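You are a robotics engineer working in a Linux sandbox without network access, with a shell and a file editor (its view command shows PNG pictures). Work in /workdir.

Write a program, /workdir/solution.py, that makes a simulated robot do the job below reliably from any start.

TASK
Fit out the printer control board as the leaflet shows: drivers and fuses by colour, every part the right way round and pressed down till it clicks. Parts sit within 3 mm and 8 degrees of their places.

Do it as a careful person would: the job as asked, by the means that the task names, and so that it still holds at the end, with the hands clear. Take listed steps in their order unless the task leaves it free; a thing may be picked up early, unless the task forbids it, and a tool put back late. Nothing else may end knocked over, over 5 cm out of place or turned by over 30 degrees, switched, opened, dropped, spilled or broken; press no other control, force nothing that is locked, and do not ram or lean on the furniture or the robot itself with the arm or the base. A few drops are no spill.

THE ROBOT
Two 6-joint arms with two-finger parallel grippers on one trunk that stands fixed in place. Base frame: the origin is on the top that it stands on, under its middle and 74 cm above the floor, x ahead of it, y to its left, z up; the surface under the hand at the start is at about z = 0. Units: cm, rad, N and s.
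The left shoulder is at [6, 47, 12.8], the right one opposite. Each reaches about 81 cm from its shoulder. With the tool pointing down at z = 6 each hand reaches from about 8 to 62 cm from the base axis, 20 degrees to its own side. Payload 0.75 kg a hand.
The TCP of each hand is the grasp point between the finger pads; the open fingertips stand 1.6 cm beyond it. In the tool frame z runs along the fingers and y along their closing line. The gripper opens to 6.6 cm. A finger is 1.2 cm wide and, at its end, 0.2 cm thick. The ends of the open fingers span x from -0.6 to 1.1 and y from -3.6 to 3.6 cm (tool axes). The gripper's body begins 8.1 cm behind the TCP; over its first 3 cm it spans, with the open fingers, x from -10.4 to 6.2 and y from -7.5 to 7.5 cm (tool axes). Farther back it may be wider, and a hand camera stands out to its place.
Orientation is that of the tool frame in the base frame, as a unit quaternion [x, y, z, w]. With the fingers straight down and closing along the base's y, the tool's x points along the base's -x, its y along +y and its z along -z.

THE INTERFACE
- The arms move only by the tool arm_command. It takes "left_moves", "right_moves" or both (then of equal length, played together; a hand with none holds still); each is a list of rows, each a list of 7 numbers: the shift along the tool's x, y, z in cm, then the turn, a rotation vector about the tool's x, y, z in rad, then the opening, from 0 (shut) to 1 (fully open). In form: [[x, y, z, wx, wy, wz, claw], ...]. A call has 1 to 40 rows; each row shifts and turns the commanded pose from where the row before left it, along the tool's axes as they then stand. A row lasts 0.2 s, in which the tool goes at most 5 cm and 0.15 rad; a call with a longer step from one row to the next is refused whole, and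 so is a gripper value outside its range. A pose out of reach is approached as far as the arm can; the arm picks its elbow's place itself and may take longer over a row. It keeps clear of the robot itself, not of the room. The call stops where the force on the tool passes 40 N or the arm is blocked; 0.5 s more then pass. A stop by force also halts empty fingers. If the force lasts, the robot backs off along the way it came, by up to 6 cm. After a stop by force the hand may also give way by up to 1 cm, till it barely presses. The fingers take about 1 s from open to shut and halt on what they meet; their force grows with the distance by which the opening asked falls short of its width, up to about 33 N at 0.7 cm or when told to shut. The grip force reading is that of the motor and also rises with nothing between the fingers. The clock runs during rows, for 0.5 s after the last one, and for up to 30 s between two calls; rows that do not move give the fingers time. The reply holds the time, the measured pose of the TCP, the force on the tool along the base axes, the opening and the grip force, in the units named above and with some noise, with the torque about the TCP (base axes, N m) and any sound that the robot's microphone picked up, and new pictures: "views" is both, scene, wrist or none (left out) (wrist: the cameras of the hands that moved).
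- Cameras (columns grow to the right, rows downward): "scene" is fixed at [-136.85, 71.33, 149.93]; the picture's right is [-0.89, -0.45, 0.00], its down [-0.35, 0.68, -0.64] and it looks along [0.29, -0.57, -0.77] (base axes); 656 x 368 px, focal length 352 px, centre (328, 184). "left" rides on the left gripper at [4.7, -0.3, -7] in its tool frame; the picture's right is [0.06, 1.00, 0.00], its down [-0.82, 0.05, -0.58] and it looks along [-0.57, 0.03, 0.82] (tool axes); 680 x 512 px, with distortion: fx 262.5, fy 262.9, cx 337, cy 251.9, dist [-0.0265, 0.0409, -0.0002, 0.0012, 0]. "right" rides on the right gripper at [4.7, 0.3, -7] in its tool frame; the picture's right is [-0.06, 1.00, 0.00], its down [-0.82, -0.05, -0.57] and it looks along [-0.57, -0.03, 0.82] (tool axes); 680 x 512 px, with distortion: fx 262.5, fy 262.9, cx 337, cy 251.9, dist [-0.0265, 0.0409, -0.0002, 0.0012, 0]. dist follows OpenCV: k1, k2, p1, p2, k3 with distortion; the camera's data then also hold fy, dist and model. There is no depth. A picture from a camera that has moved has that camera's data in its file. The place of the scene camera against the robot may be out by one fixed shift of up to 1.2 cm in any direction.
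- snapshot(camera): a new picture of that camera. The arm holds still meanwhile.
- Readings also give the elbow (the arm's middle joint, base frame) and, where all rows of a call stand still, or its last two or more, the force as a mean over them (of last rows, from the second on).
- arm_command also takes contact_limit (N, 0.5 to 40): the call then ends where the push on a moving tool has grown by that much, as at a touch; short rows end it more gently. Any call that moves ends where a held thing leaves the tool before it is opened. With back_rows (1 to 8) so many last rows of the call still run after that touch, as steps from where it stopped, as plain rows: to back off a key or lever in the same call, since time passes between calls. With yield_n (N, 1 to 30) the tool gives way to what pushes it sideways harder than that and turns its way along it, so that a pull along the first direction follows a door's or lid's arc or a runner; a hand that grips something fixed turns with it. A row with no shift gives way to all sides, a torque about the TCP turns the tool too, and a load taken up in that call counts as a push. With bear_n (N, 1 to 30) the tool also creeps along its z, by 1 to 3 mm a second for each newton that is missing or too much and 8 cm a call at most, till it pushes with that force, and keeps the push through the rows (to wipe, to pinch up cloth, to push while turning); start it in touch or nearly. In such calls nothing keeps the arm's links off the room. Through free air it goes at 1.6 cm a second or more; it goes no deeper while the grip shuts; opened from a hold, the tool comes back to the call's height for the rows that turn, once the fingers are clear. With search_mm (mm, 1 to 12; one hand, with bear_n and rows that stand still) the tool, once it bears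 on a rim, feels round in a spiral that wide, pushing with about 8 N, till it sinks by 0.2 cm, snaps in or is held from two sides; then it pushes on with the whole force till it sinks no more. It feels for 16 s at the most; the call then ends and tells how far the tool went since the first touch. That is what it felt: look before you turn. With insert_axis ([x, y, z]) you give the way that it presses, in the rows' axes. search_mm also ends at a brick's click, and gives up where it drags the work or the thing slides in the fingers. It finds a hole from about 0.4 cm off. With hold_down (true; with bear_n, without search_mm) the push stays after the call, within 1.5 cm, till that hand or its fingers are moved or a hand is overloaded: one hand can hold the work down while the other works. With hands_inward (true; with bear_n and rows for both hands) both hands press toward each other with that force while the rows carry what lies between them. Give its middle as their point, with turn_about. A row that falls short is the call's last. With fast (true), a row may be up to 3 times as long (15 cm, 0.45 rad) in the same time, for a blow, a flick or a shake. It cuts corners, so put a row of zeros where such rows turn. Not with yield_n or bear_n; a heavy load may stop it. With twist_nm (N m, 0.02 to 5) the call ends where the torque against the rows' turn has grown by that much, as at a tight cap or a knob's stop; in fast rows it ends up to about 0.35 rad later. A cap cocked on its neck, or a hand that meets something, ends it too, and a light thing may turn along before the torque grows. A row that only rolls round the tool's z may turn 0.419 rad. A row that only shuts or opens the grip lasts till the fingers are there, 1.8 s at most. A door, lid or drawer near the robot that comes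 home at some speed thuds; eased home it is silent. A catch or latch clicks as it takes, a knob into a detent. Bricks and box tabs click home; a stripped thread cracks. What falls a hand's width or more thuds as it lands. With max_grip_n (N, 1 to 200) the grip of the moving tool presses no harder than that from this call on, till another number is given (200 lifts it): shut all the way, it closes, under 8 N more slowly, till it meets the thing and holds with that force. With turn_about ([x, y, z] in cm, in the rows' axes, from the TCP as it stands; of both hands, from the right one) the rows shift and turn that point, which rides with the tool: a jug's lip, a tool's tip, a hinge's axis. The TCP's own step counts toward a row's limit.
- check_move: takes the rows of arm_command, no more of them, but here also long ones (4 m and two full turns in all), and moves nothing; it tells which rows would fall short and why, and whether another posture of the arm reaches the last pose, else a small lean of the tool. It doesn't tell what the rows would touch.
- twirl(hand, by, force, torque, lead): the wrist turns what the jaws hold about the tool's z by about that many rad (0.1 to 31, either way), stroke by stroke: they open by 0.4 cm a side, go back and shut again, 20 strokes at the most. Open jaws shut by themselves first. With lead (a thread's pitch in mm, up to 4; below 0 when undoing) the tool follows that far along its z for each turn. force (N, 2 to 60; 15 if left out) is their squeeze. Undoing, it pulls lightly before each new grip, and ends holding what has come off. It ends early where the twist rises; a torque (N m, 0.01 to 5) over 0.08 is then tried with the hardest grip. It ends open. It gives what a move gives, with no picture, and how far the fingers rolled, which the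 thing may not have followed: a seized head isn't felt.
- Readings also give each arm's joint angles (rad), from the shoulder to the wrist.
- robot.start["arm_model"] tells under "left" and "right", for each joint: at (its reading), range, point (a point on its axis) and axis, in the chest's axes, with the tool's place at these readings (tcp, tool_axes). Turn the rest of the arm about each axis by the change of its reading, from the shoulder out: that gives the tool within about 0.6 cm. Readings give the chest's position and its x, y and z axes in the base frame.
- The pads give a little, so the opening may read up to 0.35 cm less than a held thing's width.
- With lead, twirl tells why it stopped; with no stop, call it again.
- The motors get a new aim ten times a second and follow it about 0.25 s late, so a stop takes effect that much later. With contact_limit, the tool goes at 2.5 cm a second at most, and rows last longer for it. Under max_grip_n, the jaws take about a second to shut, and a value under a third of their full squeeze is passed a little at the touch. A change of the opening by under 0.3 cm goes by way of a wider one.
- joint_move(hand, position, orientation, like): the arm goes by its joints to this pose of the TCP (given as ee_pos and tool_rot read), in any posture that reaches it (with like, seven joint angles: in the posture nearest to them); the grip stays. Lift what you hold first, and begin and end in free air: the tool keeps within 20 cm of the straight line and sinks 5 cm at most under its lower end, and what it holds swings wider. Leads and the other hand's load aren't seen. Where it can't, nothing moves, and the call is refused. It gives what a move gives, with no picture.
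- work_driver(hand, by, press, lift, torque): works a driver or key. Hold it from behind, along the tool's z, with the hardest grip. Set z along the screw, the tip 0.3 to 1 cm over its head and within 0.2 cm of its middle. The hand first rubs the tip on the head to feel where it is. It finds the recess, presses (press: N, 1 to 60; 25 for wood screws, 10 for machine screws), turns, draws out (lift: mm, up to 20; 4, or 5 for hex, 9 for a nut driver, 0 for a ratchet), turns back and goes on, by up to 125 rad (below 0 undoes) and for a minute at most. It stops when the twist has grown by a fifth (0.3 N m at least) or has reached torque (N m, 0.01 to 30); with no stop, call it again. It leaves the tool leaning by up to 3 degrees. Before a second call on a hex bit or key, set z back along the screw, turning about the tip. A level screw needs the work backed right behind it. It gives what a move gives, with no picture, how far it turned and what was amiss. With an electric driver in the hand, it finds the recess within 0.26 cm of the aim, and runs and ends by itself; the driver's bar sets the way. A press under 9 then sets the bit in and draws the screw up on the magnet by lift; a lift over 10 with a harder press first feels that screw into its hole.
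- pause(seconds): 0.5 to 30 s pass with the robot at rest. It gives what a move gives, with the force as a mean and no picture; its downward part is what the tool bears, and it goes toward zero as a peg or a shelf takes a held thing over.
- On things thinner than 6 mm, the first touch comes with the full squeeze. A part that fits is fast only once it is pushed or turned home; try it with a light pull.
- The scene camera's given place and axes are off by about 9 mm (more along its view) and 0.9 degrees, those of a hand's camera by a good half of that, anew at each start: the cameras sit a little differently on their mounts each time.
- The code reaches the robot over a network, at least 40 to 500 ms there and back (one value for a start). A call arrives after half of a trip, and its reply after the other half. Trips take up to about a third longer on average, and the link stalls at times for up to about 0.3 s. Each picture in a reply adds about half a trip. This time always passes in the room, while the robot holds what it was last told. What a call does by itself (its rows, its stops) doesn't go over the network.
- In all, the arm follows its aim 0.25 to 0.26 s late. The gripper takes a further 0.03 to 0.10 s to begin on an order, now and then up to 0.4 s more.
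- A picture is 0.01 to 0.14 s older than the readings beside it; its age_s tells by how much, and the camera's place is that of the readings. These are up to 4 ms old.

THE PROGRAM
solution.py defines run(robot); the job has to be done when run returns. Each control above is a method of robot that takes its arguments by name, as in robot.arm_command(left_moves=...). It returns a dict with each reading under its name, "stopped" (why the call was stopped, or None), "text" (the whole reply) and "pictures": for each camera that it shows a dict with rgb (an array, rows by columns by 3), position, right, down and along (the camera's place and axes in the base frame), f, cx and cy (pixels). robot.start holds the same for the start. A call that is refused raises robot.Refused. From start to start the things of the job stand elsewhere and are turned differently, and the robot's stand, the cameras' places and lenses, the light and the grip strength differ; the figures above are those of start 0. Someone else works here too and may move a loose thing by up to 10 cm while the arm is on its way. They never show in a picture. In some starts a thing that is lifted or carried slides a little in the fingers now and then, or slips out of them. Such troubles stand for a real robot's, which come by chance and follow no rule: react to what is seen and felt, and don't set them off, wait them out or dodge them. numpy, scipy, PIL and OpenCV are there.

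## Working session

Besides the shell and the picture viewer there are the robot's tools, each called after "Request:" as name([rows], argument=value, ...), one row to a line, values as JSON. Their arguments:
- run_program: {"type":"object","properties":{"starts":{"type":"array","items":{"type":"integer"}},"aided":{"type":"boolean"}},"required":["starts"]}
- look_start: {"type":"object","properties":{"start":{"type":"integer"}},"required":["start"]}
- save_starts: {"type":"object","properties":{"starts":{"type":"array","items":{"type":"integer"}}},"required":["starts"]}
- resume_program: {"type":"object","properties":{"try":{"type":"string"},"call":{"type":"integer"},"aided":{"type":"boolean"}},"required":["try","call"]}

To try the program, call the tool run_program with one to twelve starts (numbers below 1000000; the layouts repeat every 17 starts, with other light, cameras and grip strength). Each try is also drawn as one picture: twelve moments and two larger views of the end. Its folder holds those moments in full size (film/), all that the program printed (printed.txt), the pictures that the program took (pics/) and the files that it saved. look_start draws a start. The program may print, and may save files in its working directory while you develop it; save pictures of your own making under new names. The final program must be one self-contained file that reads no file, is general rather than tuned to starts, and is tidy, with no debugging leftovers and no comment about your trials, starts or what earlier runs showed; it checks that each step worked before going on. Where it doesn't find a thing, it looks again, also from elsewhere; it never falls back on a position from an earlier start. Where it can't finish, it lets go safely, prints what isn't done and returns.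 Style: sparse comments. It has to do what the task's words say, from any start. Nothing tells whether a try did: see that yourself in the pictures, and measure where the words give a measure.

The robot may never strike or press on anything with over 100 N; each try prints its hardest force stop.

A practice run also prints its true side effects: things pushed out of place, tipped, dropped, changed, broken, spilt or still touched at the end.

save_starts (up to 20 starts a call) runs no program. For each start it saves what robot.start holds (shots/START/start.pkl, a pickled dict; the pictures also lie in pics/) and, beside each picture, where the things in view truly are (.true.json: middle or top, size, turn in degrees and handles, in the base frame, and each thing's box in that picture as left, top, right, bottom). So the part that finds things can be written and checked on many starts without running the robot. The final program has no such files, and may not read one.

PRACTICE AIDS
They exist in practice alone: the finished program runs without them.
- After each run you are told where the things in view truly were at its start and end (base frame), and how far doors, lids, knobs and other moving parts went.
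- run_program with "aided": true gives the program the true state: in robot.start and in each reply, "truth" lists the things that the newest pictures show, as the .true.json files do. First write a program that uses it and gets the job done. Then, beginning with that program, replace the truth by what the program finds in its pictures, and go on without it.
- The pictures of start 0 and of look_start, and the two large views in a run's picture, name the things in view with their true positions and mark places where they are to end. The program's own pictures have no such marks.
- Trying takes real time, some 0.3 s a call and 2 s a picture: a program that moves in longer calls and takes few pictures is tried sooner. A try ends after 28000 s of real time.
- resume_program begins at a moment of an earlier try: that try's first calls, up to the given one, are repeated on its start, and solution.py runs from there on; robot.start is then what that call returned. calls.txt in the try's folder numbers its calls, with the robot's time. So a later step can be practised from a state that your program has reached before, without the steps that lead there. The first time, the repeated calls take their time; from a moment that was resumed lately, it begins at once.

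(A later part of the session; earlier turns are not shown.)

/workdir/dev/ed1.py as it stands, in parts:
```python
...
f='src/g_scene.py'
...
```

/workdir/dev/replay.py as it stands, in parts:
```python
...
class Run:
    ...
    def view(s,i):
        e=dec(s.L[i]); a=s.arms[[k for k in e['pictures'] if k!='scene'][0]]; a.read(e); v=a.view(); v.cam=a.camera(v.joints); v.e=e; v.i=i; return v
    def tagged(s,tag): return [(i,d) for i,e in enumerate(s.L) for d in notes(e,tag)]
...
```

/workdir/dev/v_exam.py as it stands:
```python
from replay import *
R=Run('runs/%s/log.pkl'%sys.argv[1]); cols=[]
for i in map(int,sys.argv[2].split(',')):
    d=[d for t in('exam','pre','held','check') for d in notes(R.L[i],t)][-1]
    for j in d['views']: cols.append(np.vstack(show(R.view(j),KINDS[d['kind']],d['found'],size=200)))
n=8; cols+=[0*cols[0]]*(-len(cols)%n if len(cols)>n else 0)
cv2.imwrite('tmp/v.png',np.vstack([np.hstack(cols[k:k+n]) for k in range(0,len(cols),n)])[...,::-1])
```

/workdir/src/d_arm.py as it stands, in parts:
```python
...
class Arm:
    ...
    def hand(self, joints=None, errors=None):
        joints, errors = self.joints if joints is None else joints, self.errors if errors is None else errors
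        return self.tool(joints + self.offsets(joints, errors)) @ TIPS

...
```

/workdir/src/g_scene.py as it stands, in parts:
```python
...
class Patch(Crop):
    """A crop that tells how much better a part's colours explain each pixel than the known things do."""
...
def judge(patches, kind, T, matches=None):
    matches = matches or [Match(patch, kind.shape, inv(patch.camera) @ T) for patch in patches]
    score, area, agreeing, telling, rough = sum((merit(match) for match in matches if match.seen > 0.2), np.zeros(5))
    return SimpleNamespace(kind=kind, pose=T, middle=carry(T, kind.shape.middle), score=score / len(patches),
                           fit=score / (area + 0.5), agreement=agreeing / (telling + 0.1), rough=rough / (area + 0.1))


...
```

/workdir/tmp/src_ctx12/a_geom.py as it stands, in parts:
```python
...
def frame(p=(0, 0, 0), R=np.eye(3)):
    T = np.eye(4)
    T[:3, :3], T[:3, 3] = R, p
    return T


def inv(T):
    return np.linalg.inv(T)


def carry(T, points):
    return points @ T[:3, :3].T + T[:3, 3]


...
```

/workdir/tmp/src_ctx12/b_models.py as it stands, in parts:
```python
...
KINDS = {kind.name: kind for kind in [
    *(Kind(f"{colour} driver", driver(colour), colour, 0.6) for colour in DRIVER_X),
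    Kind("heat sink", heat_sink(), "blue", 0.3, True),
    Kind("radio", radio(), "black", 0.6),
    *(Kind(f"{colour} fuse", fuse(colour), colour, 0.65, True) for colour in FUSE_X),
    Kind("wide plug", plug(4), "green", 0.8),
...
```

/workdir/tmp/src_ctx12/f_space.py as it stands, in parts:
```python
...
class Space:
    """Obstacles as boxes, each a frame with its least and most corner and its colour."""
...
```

View /workdir/tmp/v.png

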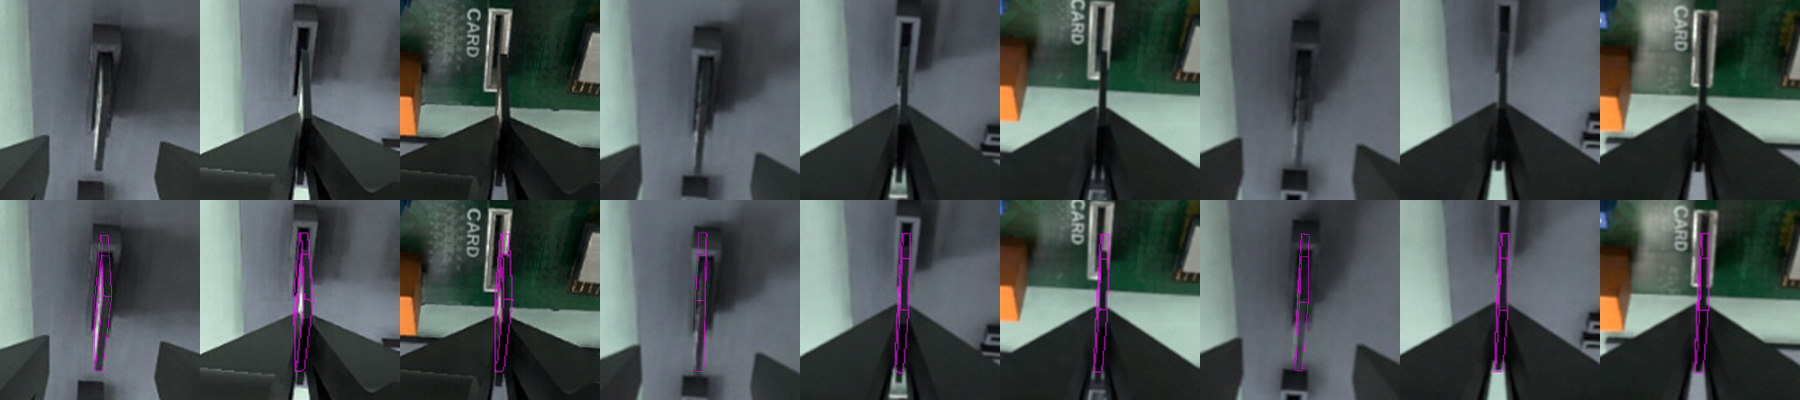

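```bash
cd /workdir; cat dev/t_exam.py | head -30; cat src/d_arm.py
```

```text
from replay import *
import g_scene
from g_scene import *
import time,os,multiprocessing as mp
cv2.setNumThreads(1)
tl=lambda T:np.arccos(T[2,2].clip(-1,1))/DEG
def verdict(f,t):
    if t is None or norm((f.middle-t['centre'])*(1,1,3))>1.4: return 'far'
    if abs(tl(f.pose)-t['tilt'])>10: return 'tilt'
    per=360/len(f.kind.turns)
    if t['tilt']<30 and abs((heading(f.pose)/DEG-t['yaw']+per/2)%per-per/2)>10: return 'yaw'
    return 'ok'
def job(r):
    R=Run('/workdir/runs/%s/slim.pkl'%r); seen=set(); out=[]
    for i,d in R.tagged('exam'):
        kind=KINDS[d['kind']]; key=(d["kind"],d["views"][0],len(d["views"]) if "start25" in r else 0)
        if key in seen or not any(w in d['kind'] for w in WANT): continue
        seen.add(key); t=truth_at(R.L,i,kind,d['point']); there=t is not None and norm((t['centre']-d['point'])[:2])<1.8
        if not there and d['fit']<0.1: continue
        vs=[R.view(k) for k in d['views']]; res=[]
        for v in VARS:
            exec(v,globals())
            f=recognise(vs,kind,d['point'],Space(d['boxes']),True,d['hints'][1:],d['hints'][:1])
            res.append((verdict(f,truth_at(R.L,i,kind,f.middle)),f.fit,f.agreement,f.lead,f.belief))
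        out.append((r,i,kind.name,there,res))
    return out
WANT=sys.argv[2].split(','); VARS=sys.argv[3:] or ['']
if __name__=='__main__':
    runs=sorted(d.split('/')[-1] for p in sys.argv[1].split(',') for d in glob.glob('/workdir/runs/%s*'%p))
    out=sum(mp.Pool(2,maxtasksperchild=1).map(job,runs,1),[]); pickle.dump(out,open('tmp/exam.pkl','wb'))
from c_fit import *

# ---------------------------------------------------------------- the arms
# A hand's frame has the tool's axes and lies between the fingertips.

UPPER_ARM, CRANK, FOREARM, WRIST = np.hypot(5.955, 30), np.arctan2(5.955, 30), 30.0, 19.98
LIMITS = np.array([(-2.9, 2.9), (-1.7, 1.17), (0.5, 3.0), (-2.0, 2.0), (0.2, 2.13), (-2.98, 2.98)])
TIPS = frame((0.37, 0, 1.58))
DOWN = np.diag([-1.0, 1, -1])
OPEN = 6.6
STIFFNESS = np.array([7000, 33000, 30000, 7500, 7500, 2000])
SHAKE = np.array([0, 0, 0, -1, 1, -1]) / 1000
LEVERS = np.array([1, 1, 0.8, 2, 2, 2])
# How far the readings may be out: six joint offsets, the camera's shift and turn, the sag of two joints.
SPREAD = np.r_[np.array([1.2, 0.8, 0.8, 2.6, 1.6, 2.4]) * DEG, 0.33, 0.33, 0.5, [0.007] * 5]
# A finger's sections: distance from the tip, least and most x, least and most y from the pad.
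FINGER = np.array([(0, -0.485, 0.485, 0, 0.18), (2.5, -1.385, 0.985, 0.25, 1.265), (5, -2.35, 1.7, 0.5, 2.4),
                   (8, -3.6, 3.0, 0.8, 3.6)])


def facing(yaw, lean=0.0):
    """A hand that points down, its camera looking toward yaw; leaning raises the camera's side."""
    return rot(yaw * Z) @ rot(lean * Y) @ DOWN


def finger(width, side, backs):
    sections = np.array([np.interp(backs, FINGER[:, 0], column) for column in FINGER.T]).T
    return np.array([[(x, side * (width / 2 + y), -back) for x in (x0, x1) for y in (y0, y1)]
                     for back, x0, x1, y0, y1 in sections])


def slopes_of(function, x):
    here = function(x)
    return np.array([(function(x + 1e-5 * step) - here) / 1e-5 for step in np.eye(len(x))]).T


def eased(count):
    return (1 - np.cos(np.linspace(0, np.pi, int(count) + 1)[1:])) / 2


class Arm:
    def __init__(self, robot, side):
        self.robot, self.side = robot, side
        self.sign = sign = 1 if side == "left" else -1
        self.mirror, self.shoulder = np.array([-sign, 1, 1, -sign, 1, -sign]), np.array([6, 47 * sign, 12.8])
        self.errors, self.guess, self.certainty = np.zeros(14), np.zeros(14), np.diag(SPREAD ** -2)
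        self.gain, self.blur = np.ones(3, np.float32), 1.0
        self.aim, self.way, self.bias = None, np.zeros(6), np.zeros(6)
        self.opening, self.load = OPEN, np.zeros((0, 3))
        self.sound, self.latches, self.pops = None, 0, []
        self.read(robot.start)
        picture = robot.start["pictures"][side]
        axes = Rotation.from_matrix(np.array([picture[key] for key in ("right", "down", "along")]).T)
        self.mount = inv(self.hand()) @ frame(picture["position"], axes.as_matrix())

    def tool(self, joints):
        q1, q2, q3, q4, q5, q6 = joints * self.mirror
        base = rot(q1 * Z)
        forearm = base @ rot((q2 + q3) * Y)
        R = forearm @ rot(q4 * Z) @ rot(q5 * Y) @ rot(q6 * Z)
        elbow = self.shoulder + UPPER_ARM * base @ (np.sin(q2 + CRANK), 0, np.cos(q2 + CRANK))
        return frame(elbow + FOREARM * forearm[:, 2] + WRIST * R[:, 2], R)

    @staticmethod
    def offsets(joints, errors):
        upper, fore = np.sin(joints[1] + CRANK), np.sin(joints[1] + joints[2])
        return errors[:6] + (0, errors[12] * (0.6 * upper + 0.4 * fore), errors[13] * fore, 0, 0, 0)

    def hand(self, joints=None, errors=None):
        joints, errors = self.joints if joints is None else joints, self.errors if errors is None else errors
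        return self.tool(joints + self.offsets(joints, errors)) @ TIPS

    def lens(self, errors=None):
        errors = self.errors if errors is None else errors
        return self.mount @ frame(errors[6:9], rot(errors[9:12]))

    def camera(self, joints, errors=None):
        return self.hand(joints, errors) @ self.lens(errors)

    def reach(self, hand, spare=0.0):
        """The joint readings that put the hand there, or None."""
        tool = hand @ inv(TIPS)
        wrist = tool[:3, 3] - WRIST * tool[:3, 2] - self.shoulder
        cosine = (wrist @ wrist - UPPER_ARM ** 2 - FOREARM ** 2) / (2 * UPPER_ARM * FOREARM)
        bend, q1 = np.arccos(np.clip(cosine, -1, 1)), np.arctan2(wrist[1], wrist[0])
        upper = np.arctan2(norm(wrist[:2]), wrist[2]) - np.arctan2(np.sin(bend), UPPER_ARM / FOREARM + np.cos(bend))
        R = (rot(q1 * Z) @ rot((upper + bend) * Y)).T @ tool[:3, :3]
        joints = self.mirror * (q1, upper - CRANK, bend + CRANK, np.arctan2(R[1, 2], R[0, 2]),
                                np.arccos(np.clip(R[2, 2], -1, 1)), np.arctan2(R[2, 1], -R[2, 0]))
        joints = joints - self.offsets(joints, self.errors)
        return joints if (LIMITS[:, 0] + spare < joints).all() and (joints < LIMITS[:, 1] - spare).all() else None

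    def jacobian(self, point):
        ride = inv(self.hand()) @ frame(point)
        return slopes_of(lambda joints: gap(self.hand(joints) @ ride, frame(point)), self.joints)

    def read(self, reply):
        self.reply, self.width, self.force = reply, reply[self.side + "_width"], np.array(reply[self.side + "_force"])
        joints = np.delete(reply[self.side + "_joint angles"], 2)
        tool = frame(reply[self.side + "_ee_pos"], Rotation.from_quat(reply[self.side + "_tool_rot"]).as_matrix())
        J = slopes_of(lambda q: gap(self.tool(q), tool), joints)
        noise = np.diag([100.0, 100, 100, 1, 1, 1])
        self.joints = joints + J.T @ np.linalg.solve(J @ J.T + noise, gap(tool, self.tool(joints)))
        for self.sound in re.findall("snap|click|pop", str(reply.get("heard"))):
            say("heard", self.sound, quiet=True)  # DEV
            self.latches += 1 if self.clicked else -1
            self.pops += [] if self.clicked else [(self.hand(), self.width)]

    @property
    def clicked(self):
        return self.sound in ("snap", "click")

    @staticmethod
    def friction(joints):
        """The middle and half width of the band by which each joint may stay behind its aim."""
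        out = np.sin(joints[1] + CRANK)
        return np.array([[0.3, -11.5 - 15.8 * out, -6, 1.5, -1, -0.4], [2.6, 9 + 7.8 * out, 5.3, 2.7, 3.3, 2]]) / 1000

    def jump(self, joints):
        """Goes by the joints; unlike rows, this leaves no doubt about the motors' aim."""
        self.aim, self.bias = joints + self.friction(joints)[0], np.zeros(6)
        tool = self.tool(self.aim)
        try:
            self.read(self.robot.joint_move(hand=self.side, position=tool[:3, 3].tolist(),
                                            orientation=Rotation.from_matrix(tool[:3, :3]).as_quat().tolist(),
                                            like=np.insert(self.aim, 2, 0).tolist()))
        except self.robot.Refused:
            say("jump refused")  # DEV
            self.aim = self.joints + self.friction(self.joints)[0]
        self.learn(False)

    def learn(self, sliding):
        middle, half = self.friction(self.joints)
        lag = self.aim - self.joints - middle
        self.way = np.where(sliding, self.way, np.clip((lag - self.bias) / half, -1, 1))
        self.bias = np.clip(lag - self.way * half, -0.012, 0.012)

    def send(self, aims, opening=None, views="none"):
        """Takes the motors' aim through a list; tells why the arm stopped early, if it did."""
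        self.opening = self.opening if opening is None else opening
        rows = []
        for aim in aims:
            step = inv(self.tool(self.aim)) @ self.tool(aim)
            count = int(max(norm(step[:3, 3]) / 4.95, norm(rotvec(step)) / 0.149)) + 1
            turn, self.aim = rotvec(step) / count, aim
            rows += [[*rot(-k * turn) @ step[:3, 3] / count, *turn] for k in range(count)]
        rows = [[*map(float, row), float(self.opening / OPEN)] for row in rows + [[0] * 6]]
        while rows:
            now, rows = rows[:40], rows[40:]
            self.read(self.robot.arm_command(**{self.side + "_moves": now}, views="none" if rows else views))
            if stopped := self.reply["stopped"]:
                say("STOP", stopped[:90], self.force)  # DEV
                self.jump(self.joints)
                return stopped
        return None

    def follow(self, path, opening=None, views="none"):
        """Takes the joints through a list of readings, aiming as far ahead as their friction needs."""
        start = last = self.joints
        aims = []
        for joints in path:
            (middle, half), moving = self.friction(joints), abs(joints - last) > 2e-4
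            self.way, last = np.where(moving, np.sign(joints - last), self.way), np.where(moving, joints, last)
            self.bias = self.bias * (abs(joints - start) < 0.06)
            aims.append(joints + middle + self.bias + self.way * half)
        stopped = self.send(aims, opening, views)
        if not stopped:
            self.learn((self.joints - start) * self.way > 1e-3)
        return stopped

    def guide(self, point, shift, shakes):
        """Lowers a point of the hand by the shoulder and steers it (x, y, z, yaw) by the wrist, shaken free of friction."""
        used, step = [1, 3, 4, 5], np.zeros(6)
        step[used] = np.linalg.solve(self.jacobian(point)[np.ix_((0, 1, 2, 5), used)], shift)
        way = self.way * (1, 0, 1, 0, 0, 0) + (0, 1, 0, 0, 0, 0)
        start, self.way = self.aim + (way - self.way) * self.friction(self.joints)[1], way
        parts = np.minimum(np.arange(1, len(shakes) + 1) / (len(shakes) - 1), 1)
        stopped = self.send([start + part * step + shake * SHAKE for part, shake in zip(parts, shakes)])
        self.learn(not stopped)
        return stopped

    def push(self, joints, point, force, offsets=(0,)):
        """Bears on something with a force while the motors' aim goes through some offsets."""
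        (middle, half), J = self.friction(joints), self.jacobian(point)
        way = np.tanh(20 * np.linalg.solve(J, np.r_[force, 0, 0, 0]))
        aim = joints + middle + 0.7 * way * half + force @ J[:3] / STIFFNESS
        stopped = self.send([aim + offset for offset in offsets])
        self.bias = np.zeros(6)
        return stopped

    def relax(self, opening=None, views="none"):
        """Takes all push out of the joints, and then moves the fingers."""
        self.way, self.bias = np.zeros((2, 6))
        return self.send([self.joints + self.friction(self.joints)[0]], opening, views)

    def line(self, goal, start=None, stride=1.5):
        """The joint readings along a straight way of the hand, as far as it is in reach."""
        start = self.hand() if start is None else start
        way = gap(goal, start)
        count = 1 + 1.6 * max(norm(way[:3]) / stride, norm(way[3:]) / 0.12)
        path = [self.reach(nudge(start, way * part), -0.02) for part in eased(count)]
        return list(itertools.takewhile(lambda joints: joints is not None, path))

    def sweep(self, stops):
        """The joint readings, a row apart, along even turns of the joints from stop to stop."""
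        fine = np.vstack([stops[0], *(np.linspace(a, b, 9)[1:] for a, b in zip(stops, stops[1:]))])
        tools = [self.tool(joints) for joints in fine]
        ways = [gap(a, b) for a, b in zip(tools, tools[1:])]
        rows = np.cumsum([0] + [max(norm(way[:3]) / 3.6, norm(way[3:]) / 0.125, 1e-6) for way in ways])
        count = int(rows[-1]) + 4
        pace = np.minimum(np.minimum(0.4 * np.arange(1, count + 1), 0.12 * np.arange(count, 0, -1) ** 1.8), 1)
        return list(np.array([np.interp(np.cumsum(pace) / pace.sum() * rows[-1], rows, joint) for joint in fine.T]).T)

    def trim(self, goal):
        """The small step toward a pose that is surest, given that a joint which turns back has play."""
        J, miss = self.jacobian(goal[:3, 3]) * LEVERS[:, None], gap(goal, self.hand()) * LEVERS
        play, options = self.friction(self.joints)[1], []
        for used in map(np.array, itertools.product((0, 1), repeat=6)):
            step = np.linalg.solve((J * used).T @ (J * used) + 0.5 * np.eye(6), (J * used).T @ miss)
            doubt = used * play * (0.1 + 0.2 * abs(np.sign(step) - self.way))
            options.append((((miss - J @ step) ** 2).sum() + ((J * doubt) ** 2).sum(), step))
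        return min(options, key=lambda option: option[0])[1]

    def settle(self, goal, tolerance):
        """Goes straight to a pose and, unless it touches down, corrects what friction leaves; tells how far off it ends."""
        stopped = self.follow(self.line(goal, stride=0.8))
        for left in range(3, -1, -1):
            miss = norm(gap(goal, self.hand()) * LEVERS)
            note("settle", miss=gap(goal, self.hand()), left=left, bias=self.bias, way=self.way)  # DEV
            if stopped or miss < tolerance or not left or self.force[2] > 10:
                return miss
            step = self.trim(goal)
            self.way = self.way * np.where(abs(step) > 2e-4, 1, 0.4)
            stopped = self.follow([self.joints + step])

    def view(self):
        pictures = self.reply["pictures"] or self.robot.snapshot(camera=self.side)["pictures"]
        view = View(pictures[self.side])
        view.index = note("view", side=self.side, joints=self.joints, width=self.width)  # DEV
        view.arm, view.joints, view.opening = self, self.joints, self.width
        return self.develop(view)

    def develop(self, view):
        view.rgb *= self.gain
        view.blur, view.clear, view.camera = self.blur, view.inside.copy(), self.camera(view.joints)
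        for side, (backs, margin) in itertools.product((-1, 1), (((0, 2.5), 2), ((2.5, 5), 4), ((5, 8), 6))):
            view.blank(view.clear, carry(inv(self.lens()), finger(view.opening, side, backs).reshape(-1, 3)), margin)
        return view

    def learn_camera(self, views):
        """Takes the colour cast from the mat, and the blur and the camera's place from the open fingers."""
        pixels = np.vstack([smooth(view.rgb, 2)[:240:4, ::4].reshape(-1, 3) for view in views]) + 1
        red, blue = np.log(pixels[:, ::2] / pixels[:, 1:2]).T
        mat = pixels[(-0.3 < red) & (red < -0.05) & (-0.2 < blue) & (blue < 0.1) & (red + blue < -0.1)]
        self.gain = MAT / np.median(mat[mat[:, 1] > 0.7 * np.percentile(mat[:, 1], 80)], 0)
        green = np.sort([view.rgb[..., 1] for view in views], 0)[-2] * self.gain[1]
        calm, square = cv2.medianBlur(green, 5), np.ones((9, 9))
        light = np.maximum(smooth(cv2.dilate(calm, square), 1), 90)
        dark = np.minimum(smooth(cv2.erode(calm, square), 1), 45)
        shade = (green - dark) / (light - dark)
        fine = cv2.resize(shade, None, fx=3, fy=3, interpolation=cv2.INTER_CUBIC)
        labels = cv2.connectedComponents((fine < 0.5).astype(np.uint8))[1]
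        fingers = (np.isin(labels, labels[len(labels) * 2 // 3]) & (labels > 0)).astype(np.uint8)
        inner, outer = (cv2.distanceTransform(mask, cv2.DIST_L2, 0) for mask in (fingers, 1 - fingers))
        distance = smooth(np.where(fingers, 0.5 - inner, outer - 0.5).astype(np.float32) / 3, 3)
        outline = []
        for tip, root in (finger(OPEN, side, (0, 2.5)) for side in (-1, 1)):
            for a, b, count in ((tip[3], root[3], 14), (tip[2], tip[0], 10), (tip[0], root[0], 14)):
                outline += list(np.linspace(a, b, count)[1:-1])

        def drawn(errors):
            return views[0].project(carry(inv(self.lens(errors)), np.array(outline))).T[::-1]

        def misses(errors):
            return map_coordinates(distance, 3 * drawn(errors) + 1, float, 1, "nearest") / 0.5

        for turn in range(16):
            prior = np.diag(SPREAD ** -2 * np.r_[[1] * 9, [1e4 if turn < 8 else 1] * 3, 1, 1])
            miss, J = misses(self.errors), slopes_of(misses, self.errors)
            weighted = J.T / np.sqrt(1 + miss ** 2)
            self.certainty = weighted @ J + prior
            self.errors = self.errors - np.linalg.solve(self.certainty, weighted @ miss + prior @ self.errors)
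        self.guess = self.errors
        steepness = np.median(map_coordinates(3 * np.hypot(*np.gradient(fine)), 3 * drawn(self.errors) + 1, order=1))
        self.blur = float(np.clip(0.4 / steepness, 0.6, 2))
        for view in views:
            self.develop(view)
```

```bash
cd /workdir; cat src/h_plan.py
```

```text
from g_scene import *

# ---------------------------------------------------------------- choosing a grasp


@functools.lru_cache
def grasps(kind):
    """Ways to hold a part, in families of one width and direction: (width, hands in the part's frame, costs)."""
    shape, families = kind.shape, []
    for axis in (0, 1):
        across, width = 1 - axis, float(shape.size[axis])
        outer = shape.boxes[shape.boxes[:, 1, axis] > shape.hi[axis] - 0.05]
        face = np.zeros((3600, 3))
        face[:, [across, 2]] = (np.indices((60, 60)).reshape(2, -1).T + 0.5) / 60
        face = (shape.lo + face * shape.size) * (1 - np.eye(3)[axis])
        inside = (outer[:, None, 0] < face) & (face < outer[:, None, 1])
        face = face[inside[..., [across, 2]].all(2).any(0)]
        for sign, tilt in itertools.product((1, -1), np.arange(-180, 180, 7.5) * DEG):
            closing = sign * np.eye(3)[axis]
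            along = rot(tilt * closing) @ -Z
            R = np.c_[np.cross(closing, along), closing, along]
            x, _, z = (face @ R).T
            tips = np.array([(x.mean() + side, 0, z.min() + depth) for side in (0, -0.25, 0.25, -0.5, 0.5)
                             for depth in (0.2, 0.27, 0.34, 0.42, 0.5, 0.6, 0.7, 0.8, 0.9, 1.05, 1.2, 1.5)])
            back, aside = tips[:, 2:] - z, x - tips[:, :1]
            touch = (back > 0) & (aside > -0.485 - 0.36 * back) & (aside < 0.485 + 0.2 * back)
            area = touch.sum(1) * shape.size[across] * shape.size[2] / 3600
            off_axis = abs(touch @ face[:, across]) / (touch.sum(1) + 1)
            costs = 1 / np.sqrt(np.minimum(area, 1.2) + 1e-3) + 1.5 * off_axis + 0.15 * back.max(1)
            costs += 2 * np.maximum(back.min(1) - 0.25, 0) + 0.3 * abs(tips[:, 0] - x.mean())
            order = [k for k in np.argsort(costs) if area[k] > 0.03]
            if order:
                families.append((width, np.array([frame(R @ tips[k], R) for k in order]), costs[order]))
    return families


def strain(arm, hand):
    """A cost for a slanted hand, a straight elbow or wrist, and joints near their ends; infinite out of reach."""
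    slant = np.arccos(max(-1, min(-hand[2, 2], 1))) / DEG
    joints = arm.reach(hand, 0.05) if slant < 62 else None
    if joints is None or arm.reach(raised(hand, 3), 0.02) is None:
        return np.inf
    straightness = np.exp((LIMITS[:, 0] - joints) / 0.25) @ (0, 0, 2, 0, 0.4, 0)
    return (slant / 42) ** 2 + straightness + 0.5 * np.exp(-abs(joints[:, None] - LIMITS) / 0.2).sum()


def roomy(space, hands, width):
    """For some hands close to each other, whether there is room for them, shut on a part."""
    balls = hand_balls(width)
    if space.room(hands[0], balls) < -1.5:
        return np.zeros(len(hands), bool)
    tips = (balls[balls[:, 2] > -0.5, :3] @ hands[:, :3, :3].mT + hands[:, None, :3, 3]).reshape(-1, 3)
    near = space.distances(tips[:1])[:, 0] < 5
    return space.distances(tips, near).min(0, initial=1).reshape(len(hands), -1).min(1) > 0.06


def squeeze(space, hand, width):
    """A cost for how tight it is where the open hand comes straight down, and the opening that suits best."""
    options = [(np.inf, width)]
    for play in (0.55, 0.35, 0.2):
        balls, room = hand_balls(width + 2 * play), 0.4
        for height in (0, 0.5, 1.2, 2.4):
            room = min(room, space.room(raised(hand, height), balls, 0.4))
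            if room < 0.03:
                break
        else:
            options.append((0.1 / (room + 0.05) + 0.12 / play, width + 2 * play))
            if room > 0.39:
                break
    return min(options)


# A part on the table is planned for as if this much higher, since the fingertips may graze the mat.
GRAZE = 0.1
NO_PLAN = SimpleNamespace(cost=np.inf)
COST = operator.attrgetter("cost")


def plan_moves(arms, kind, start, goals, space, failed=()):
    """For each goal, the cheapest arm and grasp that take a part there; grasps like those that failed cost more."""
    usable, plans = [], []
    for width, hands, costs in grasps(kind):
        if (start @ hands[0])[2, 2] < -0.45 and (fits := roomy(space, start @ hands, width)).any():
            costs = costs[fits] + sum(np.exp(-norm(gap(hands[0], grasp)[3:]) / 0.5) for grasp in failed)
            usable += [(arm, width, hands[fits], first + costs, {})
                       for arm in arms if (first := strain(arm, start @ hands[fits][0])) < np.inf]
    for goal in goals:
        best = NO_PLAN
        seconds = [strain(arm, goal @ hands[0]) for arm, _, hands, *_ in usable]
        for second, (arm, width, hands, costs, taking) in sorted(zip(seconds, usable), key=lambda each: each[0] + each[1][3][0]):
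            for k in np.flatnonzero(roomy(space, goal @ hands, width))[:16] if second + costs[0] + 0.9 < best.cost else ():
                if k not in taking and second + costs[k] + 0.9 < best.cost:
                    taking[k] = squeeze(space, start @ hands[k], width)
                if k in taking and (cost := second + costs[k] + taking[k][0]) + 0.45 < best.cost:
                    leaving, loose = squeeze(space, goal @ hands[k], width)
                    if cost + leaving < best.cost and strain(arm, start @ hands[k]) + strain(arm, goal @ hands[k]) < np.inf:
                        best = SimpleNamespace(cost=cost + leaving, arm=arm, grasp=hands[k], width=width,
                                               wide=taking[k][1], loose=loose, goal=goal)
        plans.append(best)
    return plans


def stopovers(kind, spots):
    """Poses in which a part rests on the table, each with a cost for how easily it would tip."""
    for up in UPS[:6]:
        heights = kind.shape.vertices @ up
        slender = np.ptp(heights) / sorted(np.ptp(kind.shape.vertices[heights < heights.min() + 0.16], axis=0) + 0.01)[1]
        if slender < 3.5:
            for spot, R in itertools.product(spots, [lying(up, yaw) for yaw in YAWS]):
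                yield 0.3 * slender, frame(spot + (np.ptp(heights) / 2 + GRAZE) * Z - R @ kind.shape.middle, R)


def plan_stopover(arms, kind, start, seats, space, spots, failed):
    """The move to the pose on the table from which, even if it lands askew, a part gets best to its seat."""
    costs, poses = zip(*stopovers(kind, spots))
    onward = np.min([list(map(COST, plan_moves(arms, kind, seat, poses, space))) for seat in seats], 0)
    askew = grey_dilation(np.minimum(onward, 30).reshape(-1, len(YAWS)), (1, 3), mode="wrap").ravel()
    plans = plan_moves(arms, kind, start, poses, space, failed)
    costs = [0.5 * plan.cost + cost + 9 * (norm(gap(pose, start)) < 0.7) for plan, cost, pose in zip(plans, costs, poses)]
    best = np.argmin(costs + np.minimum(onward, 30) + 0.1 * askew)
    return plans[best], onward[best]


# ---------------------------------------------------------------- freeing a part that is stuck

BACK = frame(-8 * Z)


def plan_pull(arms, kind, start, holder, pose, boxes, failed):
    """A grasp on a part in a holder, with the pose in which the other, shut hand keeps the holder from tipping up."""
    def leverage(spot):
        return min((holder.hi[k] + sign * spot[k]) / max(holder.hi[k] + sign * point[k], 0.1) for k in (0, 1) for sign in (1, -1))

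    def possible(hand):
        in_reach = strain(helper, hand) + strain(helper, hand @ BACK) < np.inf and helper.reach(hand @ BACK)[0] < 1.4
        return in_reach and space.room(raised(hand, 0.4), hand_balls(0)) > 0.15

    arm, helper = sorted(arms, key=lambda arm: norm(arm.shoulder - start[:3, 3]))
    point, space, steps = (inv(pose) @ start)[:3, 3], Space(boxes), np.arange(-7, 7.1)
    away = np.arctan2(*(start[:3, 3] - helper.shoulder)[1::-1])
    turns = [facing(away + yaw * DEG, lean * DEG) @ rot(roll * DEG * Z)
             for lean in (-45, -35) for yaw in (0, -25, 25) for roll in range(0, 360, 45)]
    spots = [np.array([x, y, 0.6]) for x in steps for y in steps if abs(x) < holder.hi[0] - 1 and norm((x, y) - point[:2]) > 3]
    for spot in sorted(spots, key=leverage, reverse=True)[:25]:
        hands = filter(possible, (frame(carry(pose, spot), R) for R in turns))
        for hand in sorted(hands, key=lambda hand: (carry(hand, BODY[:, :3]) @ rot(away * Z)[:, 0]).max())[:1]:
            taken = Space(boxes + hand_boxes(raised(hand, 0.5), 0) + hand_boxes(raised(hand, 1.5), 0))
            plan = plan_moves([arm], kind, start, [raised(start, 1)], taken, failed)[0]
            if plan.cost < 9:
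                plan.helper, plan.holding = helper, hand
                return plan
    return NO_PLAN


def over_pcb(points):
    return (abs(points[..., :2]) < PLATE.boxes[1, 1, :2] + 0.1).all(-1)


def way_off(outline, fingers, space):
    """The cost and the steps of the way that slides points of a part and of the fingers off the PCB."""
    pivot, step = outline.mean(0) * (1, 1, 0), 0.125
    cells = np.dstack(np.meshgrid(np.arange(-14, 14, step), np.arange(-10, 10, step), 0, indexing="ij")) + pivot % step
    points, yaws = np.vstack([outline, fingers]) - pivot, np.arange(-5, 6) * 15 * DEG
    rooms = {z: space.distances(cells.reshape(-1, 3) + z * Z).min(0).reshape(cells.shape[:2]) for z in set(points[:, 2].round(2))}
    tolls, free = [], []
    for turned in (points @ rot(-yaw * Z) for yaw in yaws):
        room = np.min([np.roll(rooms[z], -np.rint(point[:2] / step).astype(int), (0, 1))
                       for point, z in zip(turned, points[:, 2].round(2))], 0)
        tolls.append(step * (1 + (0.25 / np.maximum(room + 0.05, 0.02)) ** 2))
        free.append(~np.any([over_pcb(cells + point) for point in turned[:len(outline)]], 0))
    (columns, rows), tolls = cells.shape[:2], np.ravel(tolls)
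    lengths = {1: 1, rows: 1, rows - 1: 1.4, rows + 1: 1.4, rows * columns: 2}
    graph = diags([(tolls[k:] + tolls[:-k]) / 2 * length for k, length in lengths.items()], list(lengths), format="csr")
    costs, onward, _ = dijkstra(graph, False, np.flatnonzero(free), True, min_only=True)
    nodes = [len(yaws) // 2 * rows * columns + norm(cells - pivot, axis=2).argmin()]
    while onward[nodes[-1]] >= 0:
        nodes.append(onward[nodes[-1]])
    return costs[nodes[0]], [frame(cells[i, j], rot(yaws[k] * Z)) @ frame(-pivot)
                             for k, i, j in zip(*np.unravel_index(nodes, np.shape(free)))]


def plan_slide(arms, kind, start, board, space, fittings, failed):
    """The arm, the upright grasp on a part's top and the hand's way that bring the part off the board."""
    shape, best = kind.shape, NO_PLAN
    top = shape.boxes[shape.boxes[:, 1, 2] > shape.hi[2] - 0.45]
    lo, hi = top[:, 0].min(0), top[:, 1].max(0)
    corners = carry(inv(board) @ start, ring(*shape.middle[:2], *shape.size[:2], 0)) * (1, 1, 0) + (PCB + 0.05) * Z
    outline = np.linspace(corners, np.roll(corners, 1, 0), 6, endpoint=False).reshape(-1, 3)
    lowest = max(lo[2], PCB - start[2, 3]) + 0.1
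    for axis, height in itertools.product((0, 1), {max(min(lowest + up, hi[2] - 0.3), lowest) for up in (0, 0.25, 0.65)}):
        width, closing = float(hi[axis] - lo[axis]), np.eye(3)[axis]
        hands = [frame((*(lo + hi)[:2] / 2, height), np.c_[np.cross(Z, sign * closing), sign * closing, -Z]) for sign in (1, -1)]
        if squeeze(space, start @ hands[0], width)[0] == np.inf:
            continue
        fingers = carry(inv(board) @ start @ hands[0], hand_balls(width)[:, :3])
        toll, steps = way_off(outline, fingers[fingers[:, 2] < 3], fittings)
        for arm, hand in itertools.product(arms, hands):
            way = [board @ step @ inv(board) @ start @ hand for step in steps]
            sideways = sum(abs((b - a)[:3, 3] @ a[:3, 0]) for a, b in zip(way, way[1:])) / (0.125 * len(way))
            taking, wide = squeeze(space, way[0], width)
            cost = 0.15 * toll + taking + 2 * sideways + 0.6 / (hi[2] - height) + max(strain(arm, each) for each in way)
            cost += sum(norm(gap(hand, grasp)) < 0.2 for grasp in failed) * 1.5
            best = min(best, SimpleNamespace(cost=cost, arm=arm, grasp=hand, width=width, wide=wide, loose=wide, way=way), key=COST)
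    return best
```

```bash
cd /workdir; cat > dev/t_card.py <<'E'
from replay import *
from g_scene import *
cv2.setNumThreads(1)
np.set_printoptions(precision=2,suppress=True,linewidth=220)
S=np.arange(-0.8,0.81,0.1)
for r in sorted(glob.glob('/workdir/runs/03[78]_*')):
    R=Run(r+'/slim.pkl'); ref=None; n=0
    for i,d in R.tagged('held'):
        if d['kind']!='card' or n>1: continue
        n+=1
        kind=KINDS['card']; v=R.view(d['views'][0]); hand=v.arm.hand(v.joints)
        if ref is None: ref=d['held']
        T=hand@ref; f=d['found']; g=inv(T)@f; used=g[0,3]
        T=f@frame(-used*X)
        P=[Patch(v,kind,carry(T,kind.shape.middle),40,Space(d['boxes']))]
        sc=np.array([judge(P,kind,T@frame(s*X)).score for s in S])
        print(r[-2:],i,'used %.2f best %.1f'%(used,S[sc.argmax()]),' '.join('%3.0f'%x for x in 100*(sc.max()-sc)))
E
./py dev/t_card.py
```

```text
63 525 used -0.10 best -0.1  66  60  61  52  46  32  10   0  16  32  48  64  79  99 110 113 117
63 528 used -0.18 best -0.2 150 128  99  72  43  15   0   4  16  36  52  62  75  87  96  93  98
64 450 used -0.03 best -0.0  85  77  73  70  54  37  18   4   0  18  30  47  63  75  86  93  99
64 453 used 0.01 best -0.0 111  97  83  78  71  62  39  13   0  11  22  34  52  69  84  95 102
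65 529 used -0.07 best -0.1  45  29  18  11  14  11   4   0   8  21  32  50  68  82  95 106 118
65 532 used -0.10 best -0.1 149 130  98  69  45  22   5   0  14  22  32  50  65  79  89  93 100
66 515 used 0.09 best 0.1  64  58  49  39  32  24  15   9   4   0   7  12  22  35  46  56  62
66 518 used -0.02 best -0.0 130 102  76  54  36  23  13   7   0   5   9  18  30  42  55  65  74
67 447 used 0.12 best 0.1 151 133 114  91  78  63  44  29  13   0  11  26  40  54  69  83  95
67 450 used 0.06 best 0.1 125  95  73  59  47  35  20  11   2   0   6  17  27  36  46  59  72
68 493 used -0.08 best -0.1  56  44  33  24  15   6   2   0   8  17  29  42  54  65  73  80  85
68 496 used -0.07 best -0.1 128 109  89  70  51  33  14   0   3  12  24  34  45  55  64  73  79
69 569 used 0.08 best 0.1  99  77  59  50  32  24  17  10   3   0  13  29  47  63  78  92 101
69 572 used 0.01 best -0.0 132 113  96  74  54  35  20  11   0   8  17  30  44  57  69  80  88
70 610 used 0.02 best -0.0  60  50  42  32  22  16  12   7   0   8  19  33  51  70  81  88  93
70 613 used -0.01 best -0.2  30  37  35  15   9   1   0   2   3   5   3   5   8  11  11  11   9
71 524 used -0.03 best -0.0  95  83  72  63  52  37  21   7   0  13  24  39  57  70  82 104 133
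71 527 used -0.00 best -0.1  47  40  35  30  22  13   6   0   4  17  33  47  60  76  93 111 134
72 402 used -0.26 best -0.3 143 121 102  76  36   0  17  41  63  85 112 135 150 164 165 165 163
72 405 used -0.29 best -0.3 128 114  98  69  31   0  13  31  54  62  76  90 102 109 116 120 123
73 635 used 0.05 best -0.0 117 100  86  71  51  32  20  10   0   5  22  38  57  72  88  99 108
73 638 used -0.04 best -0.0 100  86  74  60  42  25  14   3   0  12  23  37  53  72  85  93 101
74 467 used -0.07 best -0.1  35  31  25  22  16  10   1   0   7  15  26  38  50  62  74  86  93
74 470 used -0.13 best -0.3  26  22  17   9   6   0   5   9  21  38  52  61  66  73  81  88  96
75 504 used -0.04 best -0.0  50  50  48  46  36  22  10   2   0  11  26  41  53  65  76  86  93
75 507 used -0.13 best -0.1  97  77  64  47  30  15   4   0  11  24  38  51  62  73  83  93  99
76 551 used -0.03 best -0.1 104  83  61  47  32  20   6   0   9  22  34  49  67  87  99 109 121
76 554 used -0.13 best -0.2 143 124  98  71  48  26   0   0  12  21  26  43  57  71  79  88  99
77 432 used -0.07 best -0.1 171 151 132 110  87  60  27   0  12  38  55  79  98 116 127 137 144
77 435 used -0.25 best -0.3 165 124  91  63  32   0   0  22  37  53  67  73  81  91  97  99  99
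78 443 used -0.07 best -0.1  35  27  26  28  26  18   8   0   4  23  44  58  69  82  95 108 117
78 446 used -0.07 best 0.8  61  57  49  43  33  24  15   5   4   3   6   8   5   7   3   0   0
79 442 used -0.22 best -0.4  72  53  30  11   0   1   0   3   7   8  10  11  23  32  40  46  51
79 445 used -0.28 best 0.3 121  98  74  50  34  26  23  17  11   5   1   0   5   8  13  20  27
80 519 used 0.04 best 0.1 132 117 103  96  81  60  45  25   8   0   6  18  32  43  54  66  77
80 522 used 0.08 best 0.1 240 218 194 169 141 115  91  59  21   0   7   9  14  24  33  45  56
81 454 used -0.33 best -0.4  80  70  38   8   0   2  19  45  57  63  66  70  71  67  64  59  56
81 457 used -0.40 best 0.2  79  59  41  27  17  12  10  15   8   1   0  10  15  20  25  27  27
82 473 used -0.00 best -0.7  10   0   5  13  14  13  13  11   7  15  27  43  56  64  71  78  85
82 476 used -0.05 best -0.1  82  62  50  37  24  17   8   0   1  10  18  32  45  54  61  65  66
```

```bash
cd /workdir; grep -E "^(4[6-9][0-9]|5[0-9][0-9]|60[0-9]|61[0-9]) " runs/038_start81/out.txt | grep -v -E "poise|holder" | cut -c1-150 | head -90
```

```text
461 down card miss [-1.7 0.2 -8.3 -0.0]
462 press 11 0.51 [0.1 -0.2] [-2.0 4.4 8.9] False
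463 press 17 0.71 [0.3 -0.4] [0.7 -0.1 16.3] False
464 press 23 0.92 [0.7 -1.1] [-4.8 9.7 19.0] False
464 pressed card miss [-1.0 -1.0 -7.4 0.1] click False
465 TROUBLE card it did not go in
475 exam card fit 2.45 a 0.99 d [-17.8 -3.5 -13.1] 89 lead 6.89 B 2.99 at [33.3 -0.3 0.1] t89 err [3.6 6.1 0.5] T90 y1
475 exam card fit 2.45 a 0.99 d [-0.0 -0.0 0.0] 0 lead 6.89 B 2.99 at [33.3 -0.3 0.1] t89 err [3.6 6.1 0.5] T90 y1
475 plan card right 8.65 tip [0.0 1.8 17.4] dir [0.0 -0.8 -0.6] w 2.36 3.46
479 pre card fit 2.00 a 0.98 d [-1.6 0.1 0.2] 0 err [2.0 6.2 0.7] T90 y1
480 heard pop
484 grip card miss 0.28 width -2.35 off [3.4 -2.1 2.7]
485 heard pop
485 TROUBLE card the grip was wrong
488 exam card fit 2.47 a 0.99 d [2.8 5.5 -0.8] 2 lead 3.81 B 2.99 at [33.4 0.3 0.1] t89 err [3.8 5.7 -0.1] T90 y2
488 stage card left 4.72 tip [0.0 -1.0 15.9] dir [0.0 -1.0 -0.0] w 2.36 3.46 onward 7.89
492 pre card fit 1.23 a 0.98 d [1.6 -0.3 1.2] 1 err [5.3 5.5 1.2] T90 y1
495 grip card miss 0.09 width -0.03 off [-0.0 0.2 -0.9]
496 held card fit 1.23 a 0.98 d [0.2 0.1 0.2] 0 err [5.2 5.9 2.0] T90 y0
505 exam card fit 1.92 a 0.97 d [-0.3 -0.2 -0.6] 180 lead 0.32 B 2.63 at [34.9 -0.2 0.2] t90 err [4.1 6.2 0.8] T90 y-179
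506 exam card fit 1.20 a 0.71 d [0.3 0.2 -0.0] 180 lead 0.01 B 2.22 at [34.9 -0.2 0.2] t89 err [4.4 6.4 0.7] T90 y1
507 exam card fit 1.58 a 0.81 d [0.4 0.1 -0.4] 180 lead 0.61 B 2.61 at [35.0 -0.2 0.1] t90 err [4.8 6.4 0.3] T90 y-179
507 stage card right 4.87 tip [0.0 -1.0 15.9] dir [0.0 -1.0 -0.0] w 2.36 3.46 onward 7.89
511 pre card fit 1.99 a 0.98 d [-0.3 -0.8 0.1] 2 err [4.5 5.6 0.4] T90 y-179
513 grip card miss 0.08 width -0.05 off [-0.1 0.8 0.1]
514 held card fit 2.48 a 0.98 d [0.0 0.2 -0.4] 0 err [3.8 5.6 -0.7] T90 y-179
523 exam card fit 2.55 a 0.99 d [0.2 0.2 -1.3] 180 lead 1.59 B 2.99 at [35.1 0.2 0.1] t89 err [4.0 6.9 -0.3] T90 y1
523 stage card right 4.81 tip [0.0 -1.0 15.9] dir [0.0 -1.0 -0.0] w 2.36 3.46 onward 7.89
526 pre card fit 2.11 a 0.98 d [-0.1 -0.4 0.3] 3 err [3.9 6.5 0.0] T90 y1
528 grip card miss 0.13 width -2.36 off [-1.0 1.9 2.5]
529 TROUBLE card the grip was wrong
532 exam card fit 2.53 a 0.99 d [5.5 2.7 -0.3] 179 lead 1.00 B 2.99 at [35.6 0.4 0.1] t89 err [4.4 6.2 -0.3] T90 y-179
532 plan card right 7.53 tip [0.0 2.3 23.1] dir [0.0 -0.6 -0.8] w 2.36 3.46
535 pre card fit 1.21 a 0.98 d [-0.0 -1.0 0.4] 1 err [4.4 5.2 0.1] T90 y-179
538 grip card miss 0.13 width -0.08 off [0.4 0.3 1.2]
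539 held card fit 1.05 a 0.95 d [-0.1 0.3 0.1] 0 err [3.5 5.4 0.0] T90 y-179
542 held card fit 0.17 a 0.94 d [1.3 -0.3 -0.2] 0 err [5.9 4.4 0.3] T179 y-179
542 hover card board [-1.1 0.0 -0.6]
546 down card miss [0.7 -1.1 -11.9 0.2]
550 held card fit 0.71 a 0.95 d [0.3 -0.5 0.3] 1 err [7.2 3.5 0.8] T179 y-179
550 hover card board [-0.9 0.2 -0.8]
555 down card miss [0.0 -0.8 -12.4 0.3]
559 held card fit 0.80 a 0.94 d [-0.1 -0.1 -0.2] 0 err [6.6 3.6 0.4] T179 y-179
559 hover card board [-1.2 0.2 -1.2]
563 down card miss [-0.3 1.0 -4.7 0.2]
564 press 11 4.07 [-0.3 -0.2] [-2.4 -2.4 6.7] False
565 press 17 4.40 [-0.7 -0.5] [-1.4 -1.0 18.5] False
566 press 23 4.68 [-1.1 -0.4] [-3.6 -5.5 24.2] False
567 press 29 7.16 [-3.6 -0.9] [0.6 -0.3 27.5] False
567 pressed card miss [-4.4 -0.1 2.5 0.5] click False
568 TROUBLE card it did not go in
578 exam card fit 1.91 a 0.99 d [7.4 -10.4 -15.1] 179 lead 13.33 B 2.99 at [35.7 -1.0 0.1] t88 err [4.5 6.1 -0.4] T90 y1
578 exam card fit 1.90 a 0.99 d [0.0 0.0 0.0] 0 lead 13.53 B 2.99 at [35.7 -1.0 0.1] t89 err [4.5 6.1 -0.4] T90 y1
578 stage card right 4.72 tip [0.0 1.0 15.9] dir [0.0 1.0 -0.0] w 2.36 3.46 onward 8.13
581 pre card fit 1.73 a 0.98 d [-0.4 0.0 -0.6] 1 err [4.0 6.1 -1.1] T90 y1
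583 grip card miss 0.11 width -0.07 off [-2.4 0.6 2.3]
584 TROUBLE card the grip was wrong
587 exam card fit 1.86 a 0.99 d [-2.0 0.2 -0.2] 1 lead 9.54 B 2.99 at [35.5 -1.0 0.0] t90 err [4.0 6.3 -1.0] T90 y0
587 stage card right 4.86 tip [0.0 1.0 15.9] dir [0.0 1.0 -0.0] w 2.36 3.46 onward 8.13
590 pre card fit 1.85 a 0.98 d [0.2 -0.8 0.0] 1 err [4.2 5.5 -1.0] T90 y1
592 grip card miss 0.12 width -0.06 off [-1.7 0.0 1.3]
593 TROUBLE card the grip was wrong
596 exam card fit 1.94 a 0.99 d [-1.3 -0.6 0.6] 1 lead 10.51 B 2.99 at [35.4 -1.1 0.1] t90 err [3.9 5.9 -0.4] T90 y1
596 stage card right 5.80 tip [0.0 1.0 15.9] dir [0.0 1.0 -0.0] w 2.36 3.46 onward 8.13
599 pre card fit 1.74 a 0.98 d [-0.2 0.6 -0.6] 1 err [3.7 6.5 -1.0] T90 y1
602 grip card miss 0.14 width -0.05 off [-0.1 1.2 1.0]
603 TROUBLE card the grip was wrong
606 exam card fit 1.80 a 0.98 d [0.4 0.8 -0.0] 0 lead 9.28 B 2.98 at [35.4 -1.0 0.0] t90 err [4.1 6.3 -0.8] T90 y1
606 stage card right 5.86 tip [0.0 1.0 15.9] dir [0.0 1.0 -0.0] w 2.36 3.46 onward 8.13
609 pre card fit 1.85 a 0.98 d [0.2 -0.7 0.0] 1 err [4.3 5.6 -0.8] T90 y1
614 grip card miss 0.17 width -0.03 off [-1.5 -0.3 0.9]
615 held card fit 0.87 a 0.97 d [0.1 -0.5 -0.6] 0 err [3.9 5.3 -1.5] T90 y0
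```

```bash
cd /workdir; ./py dev/v_exam.py 038_start81 475,505,523,578
```

```text
(no output)
```

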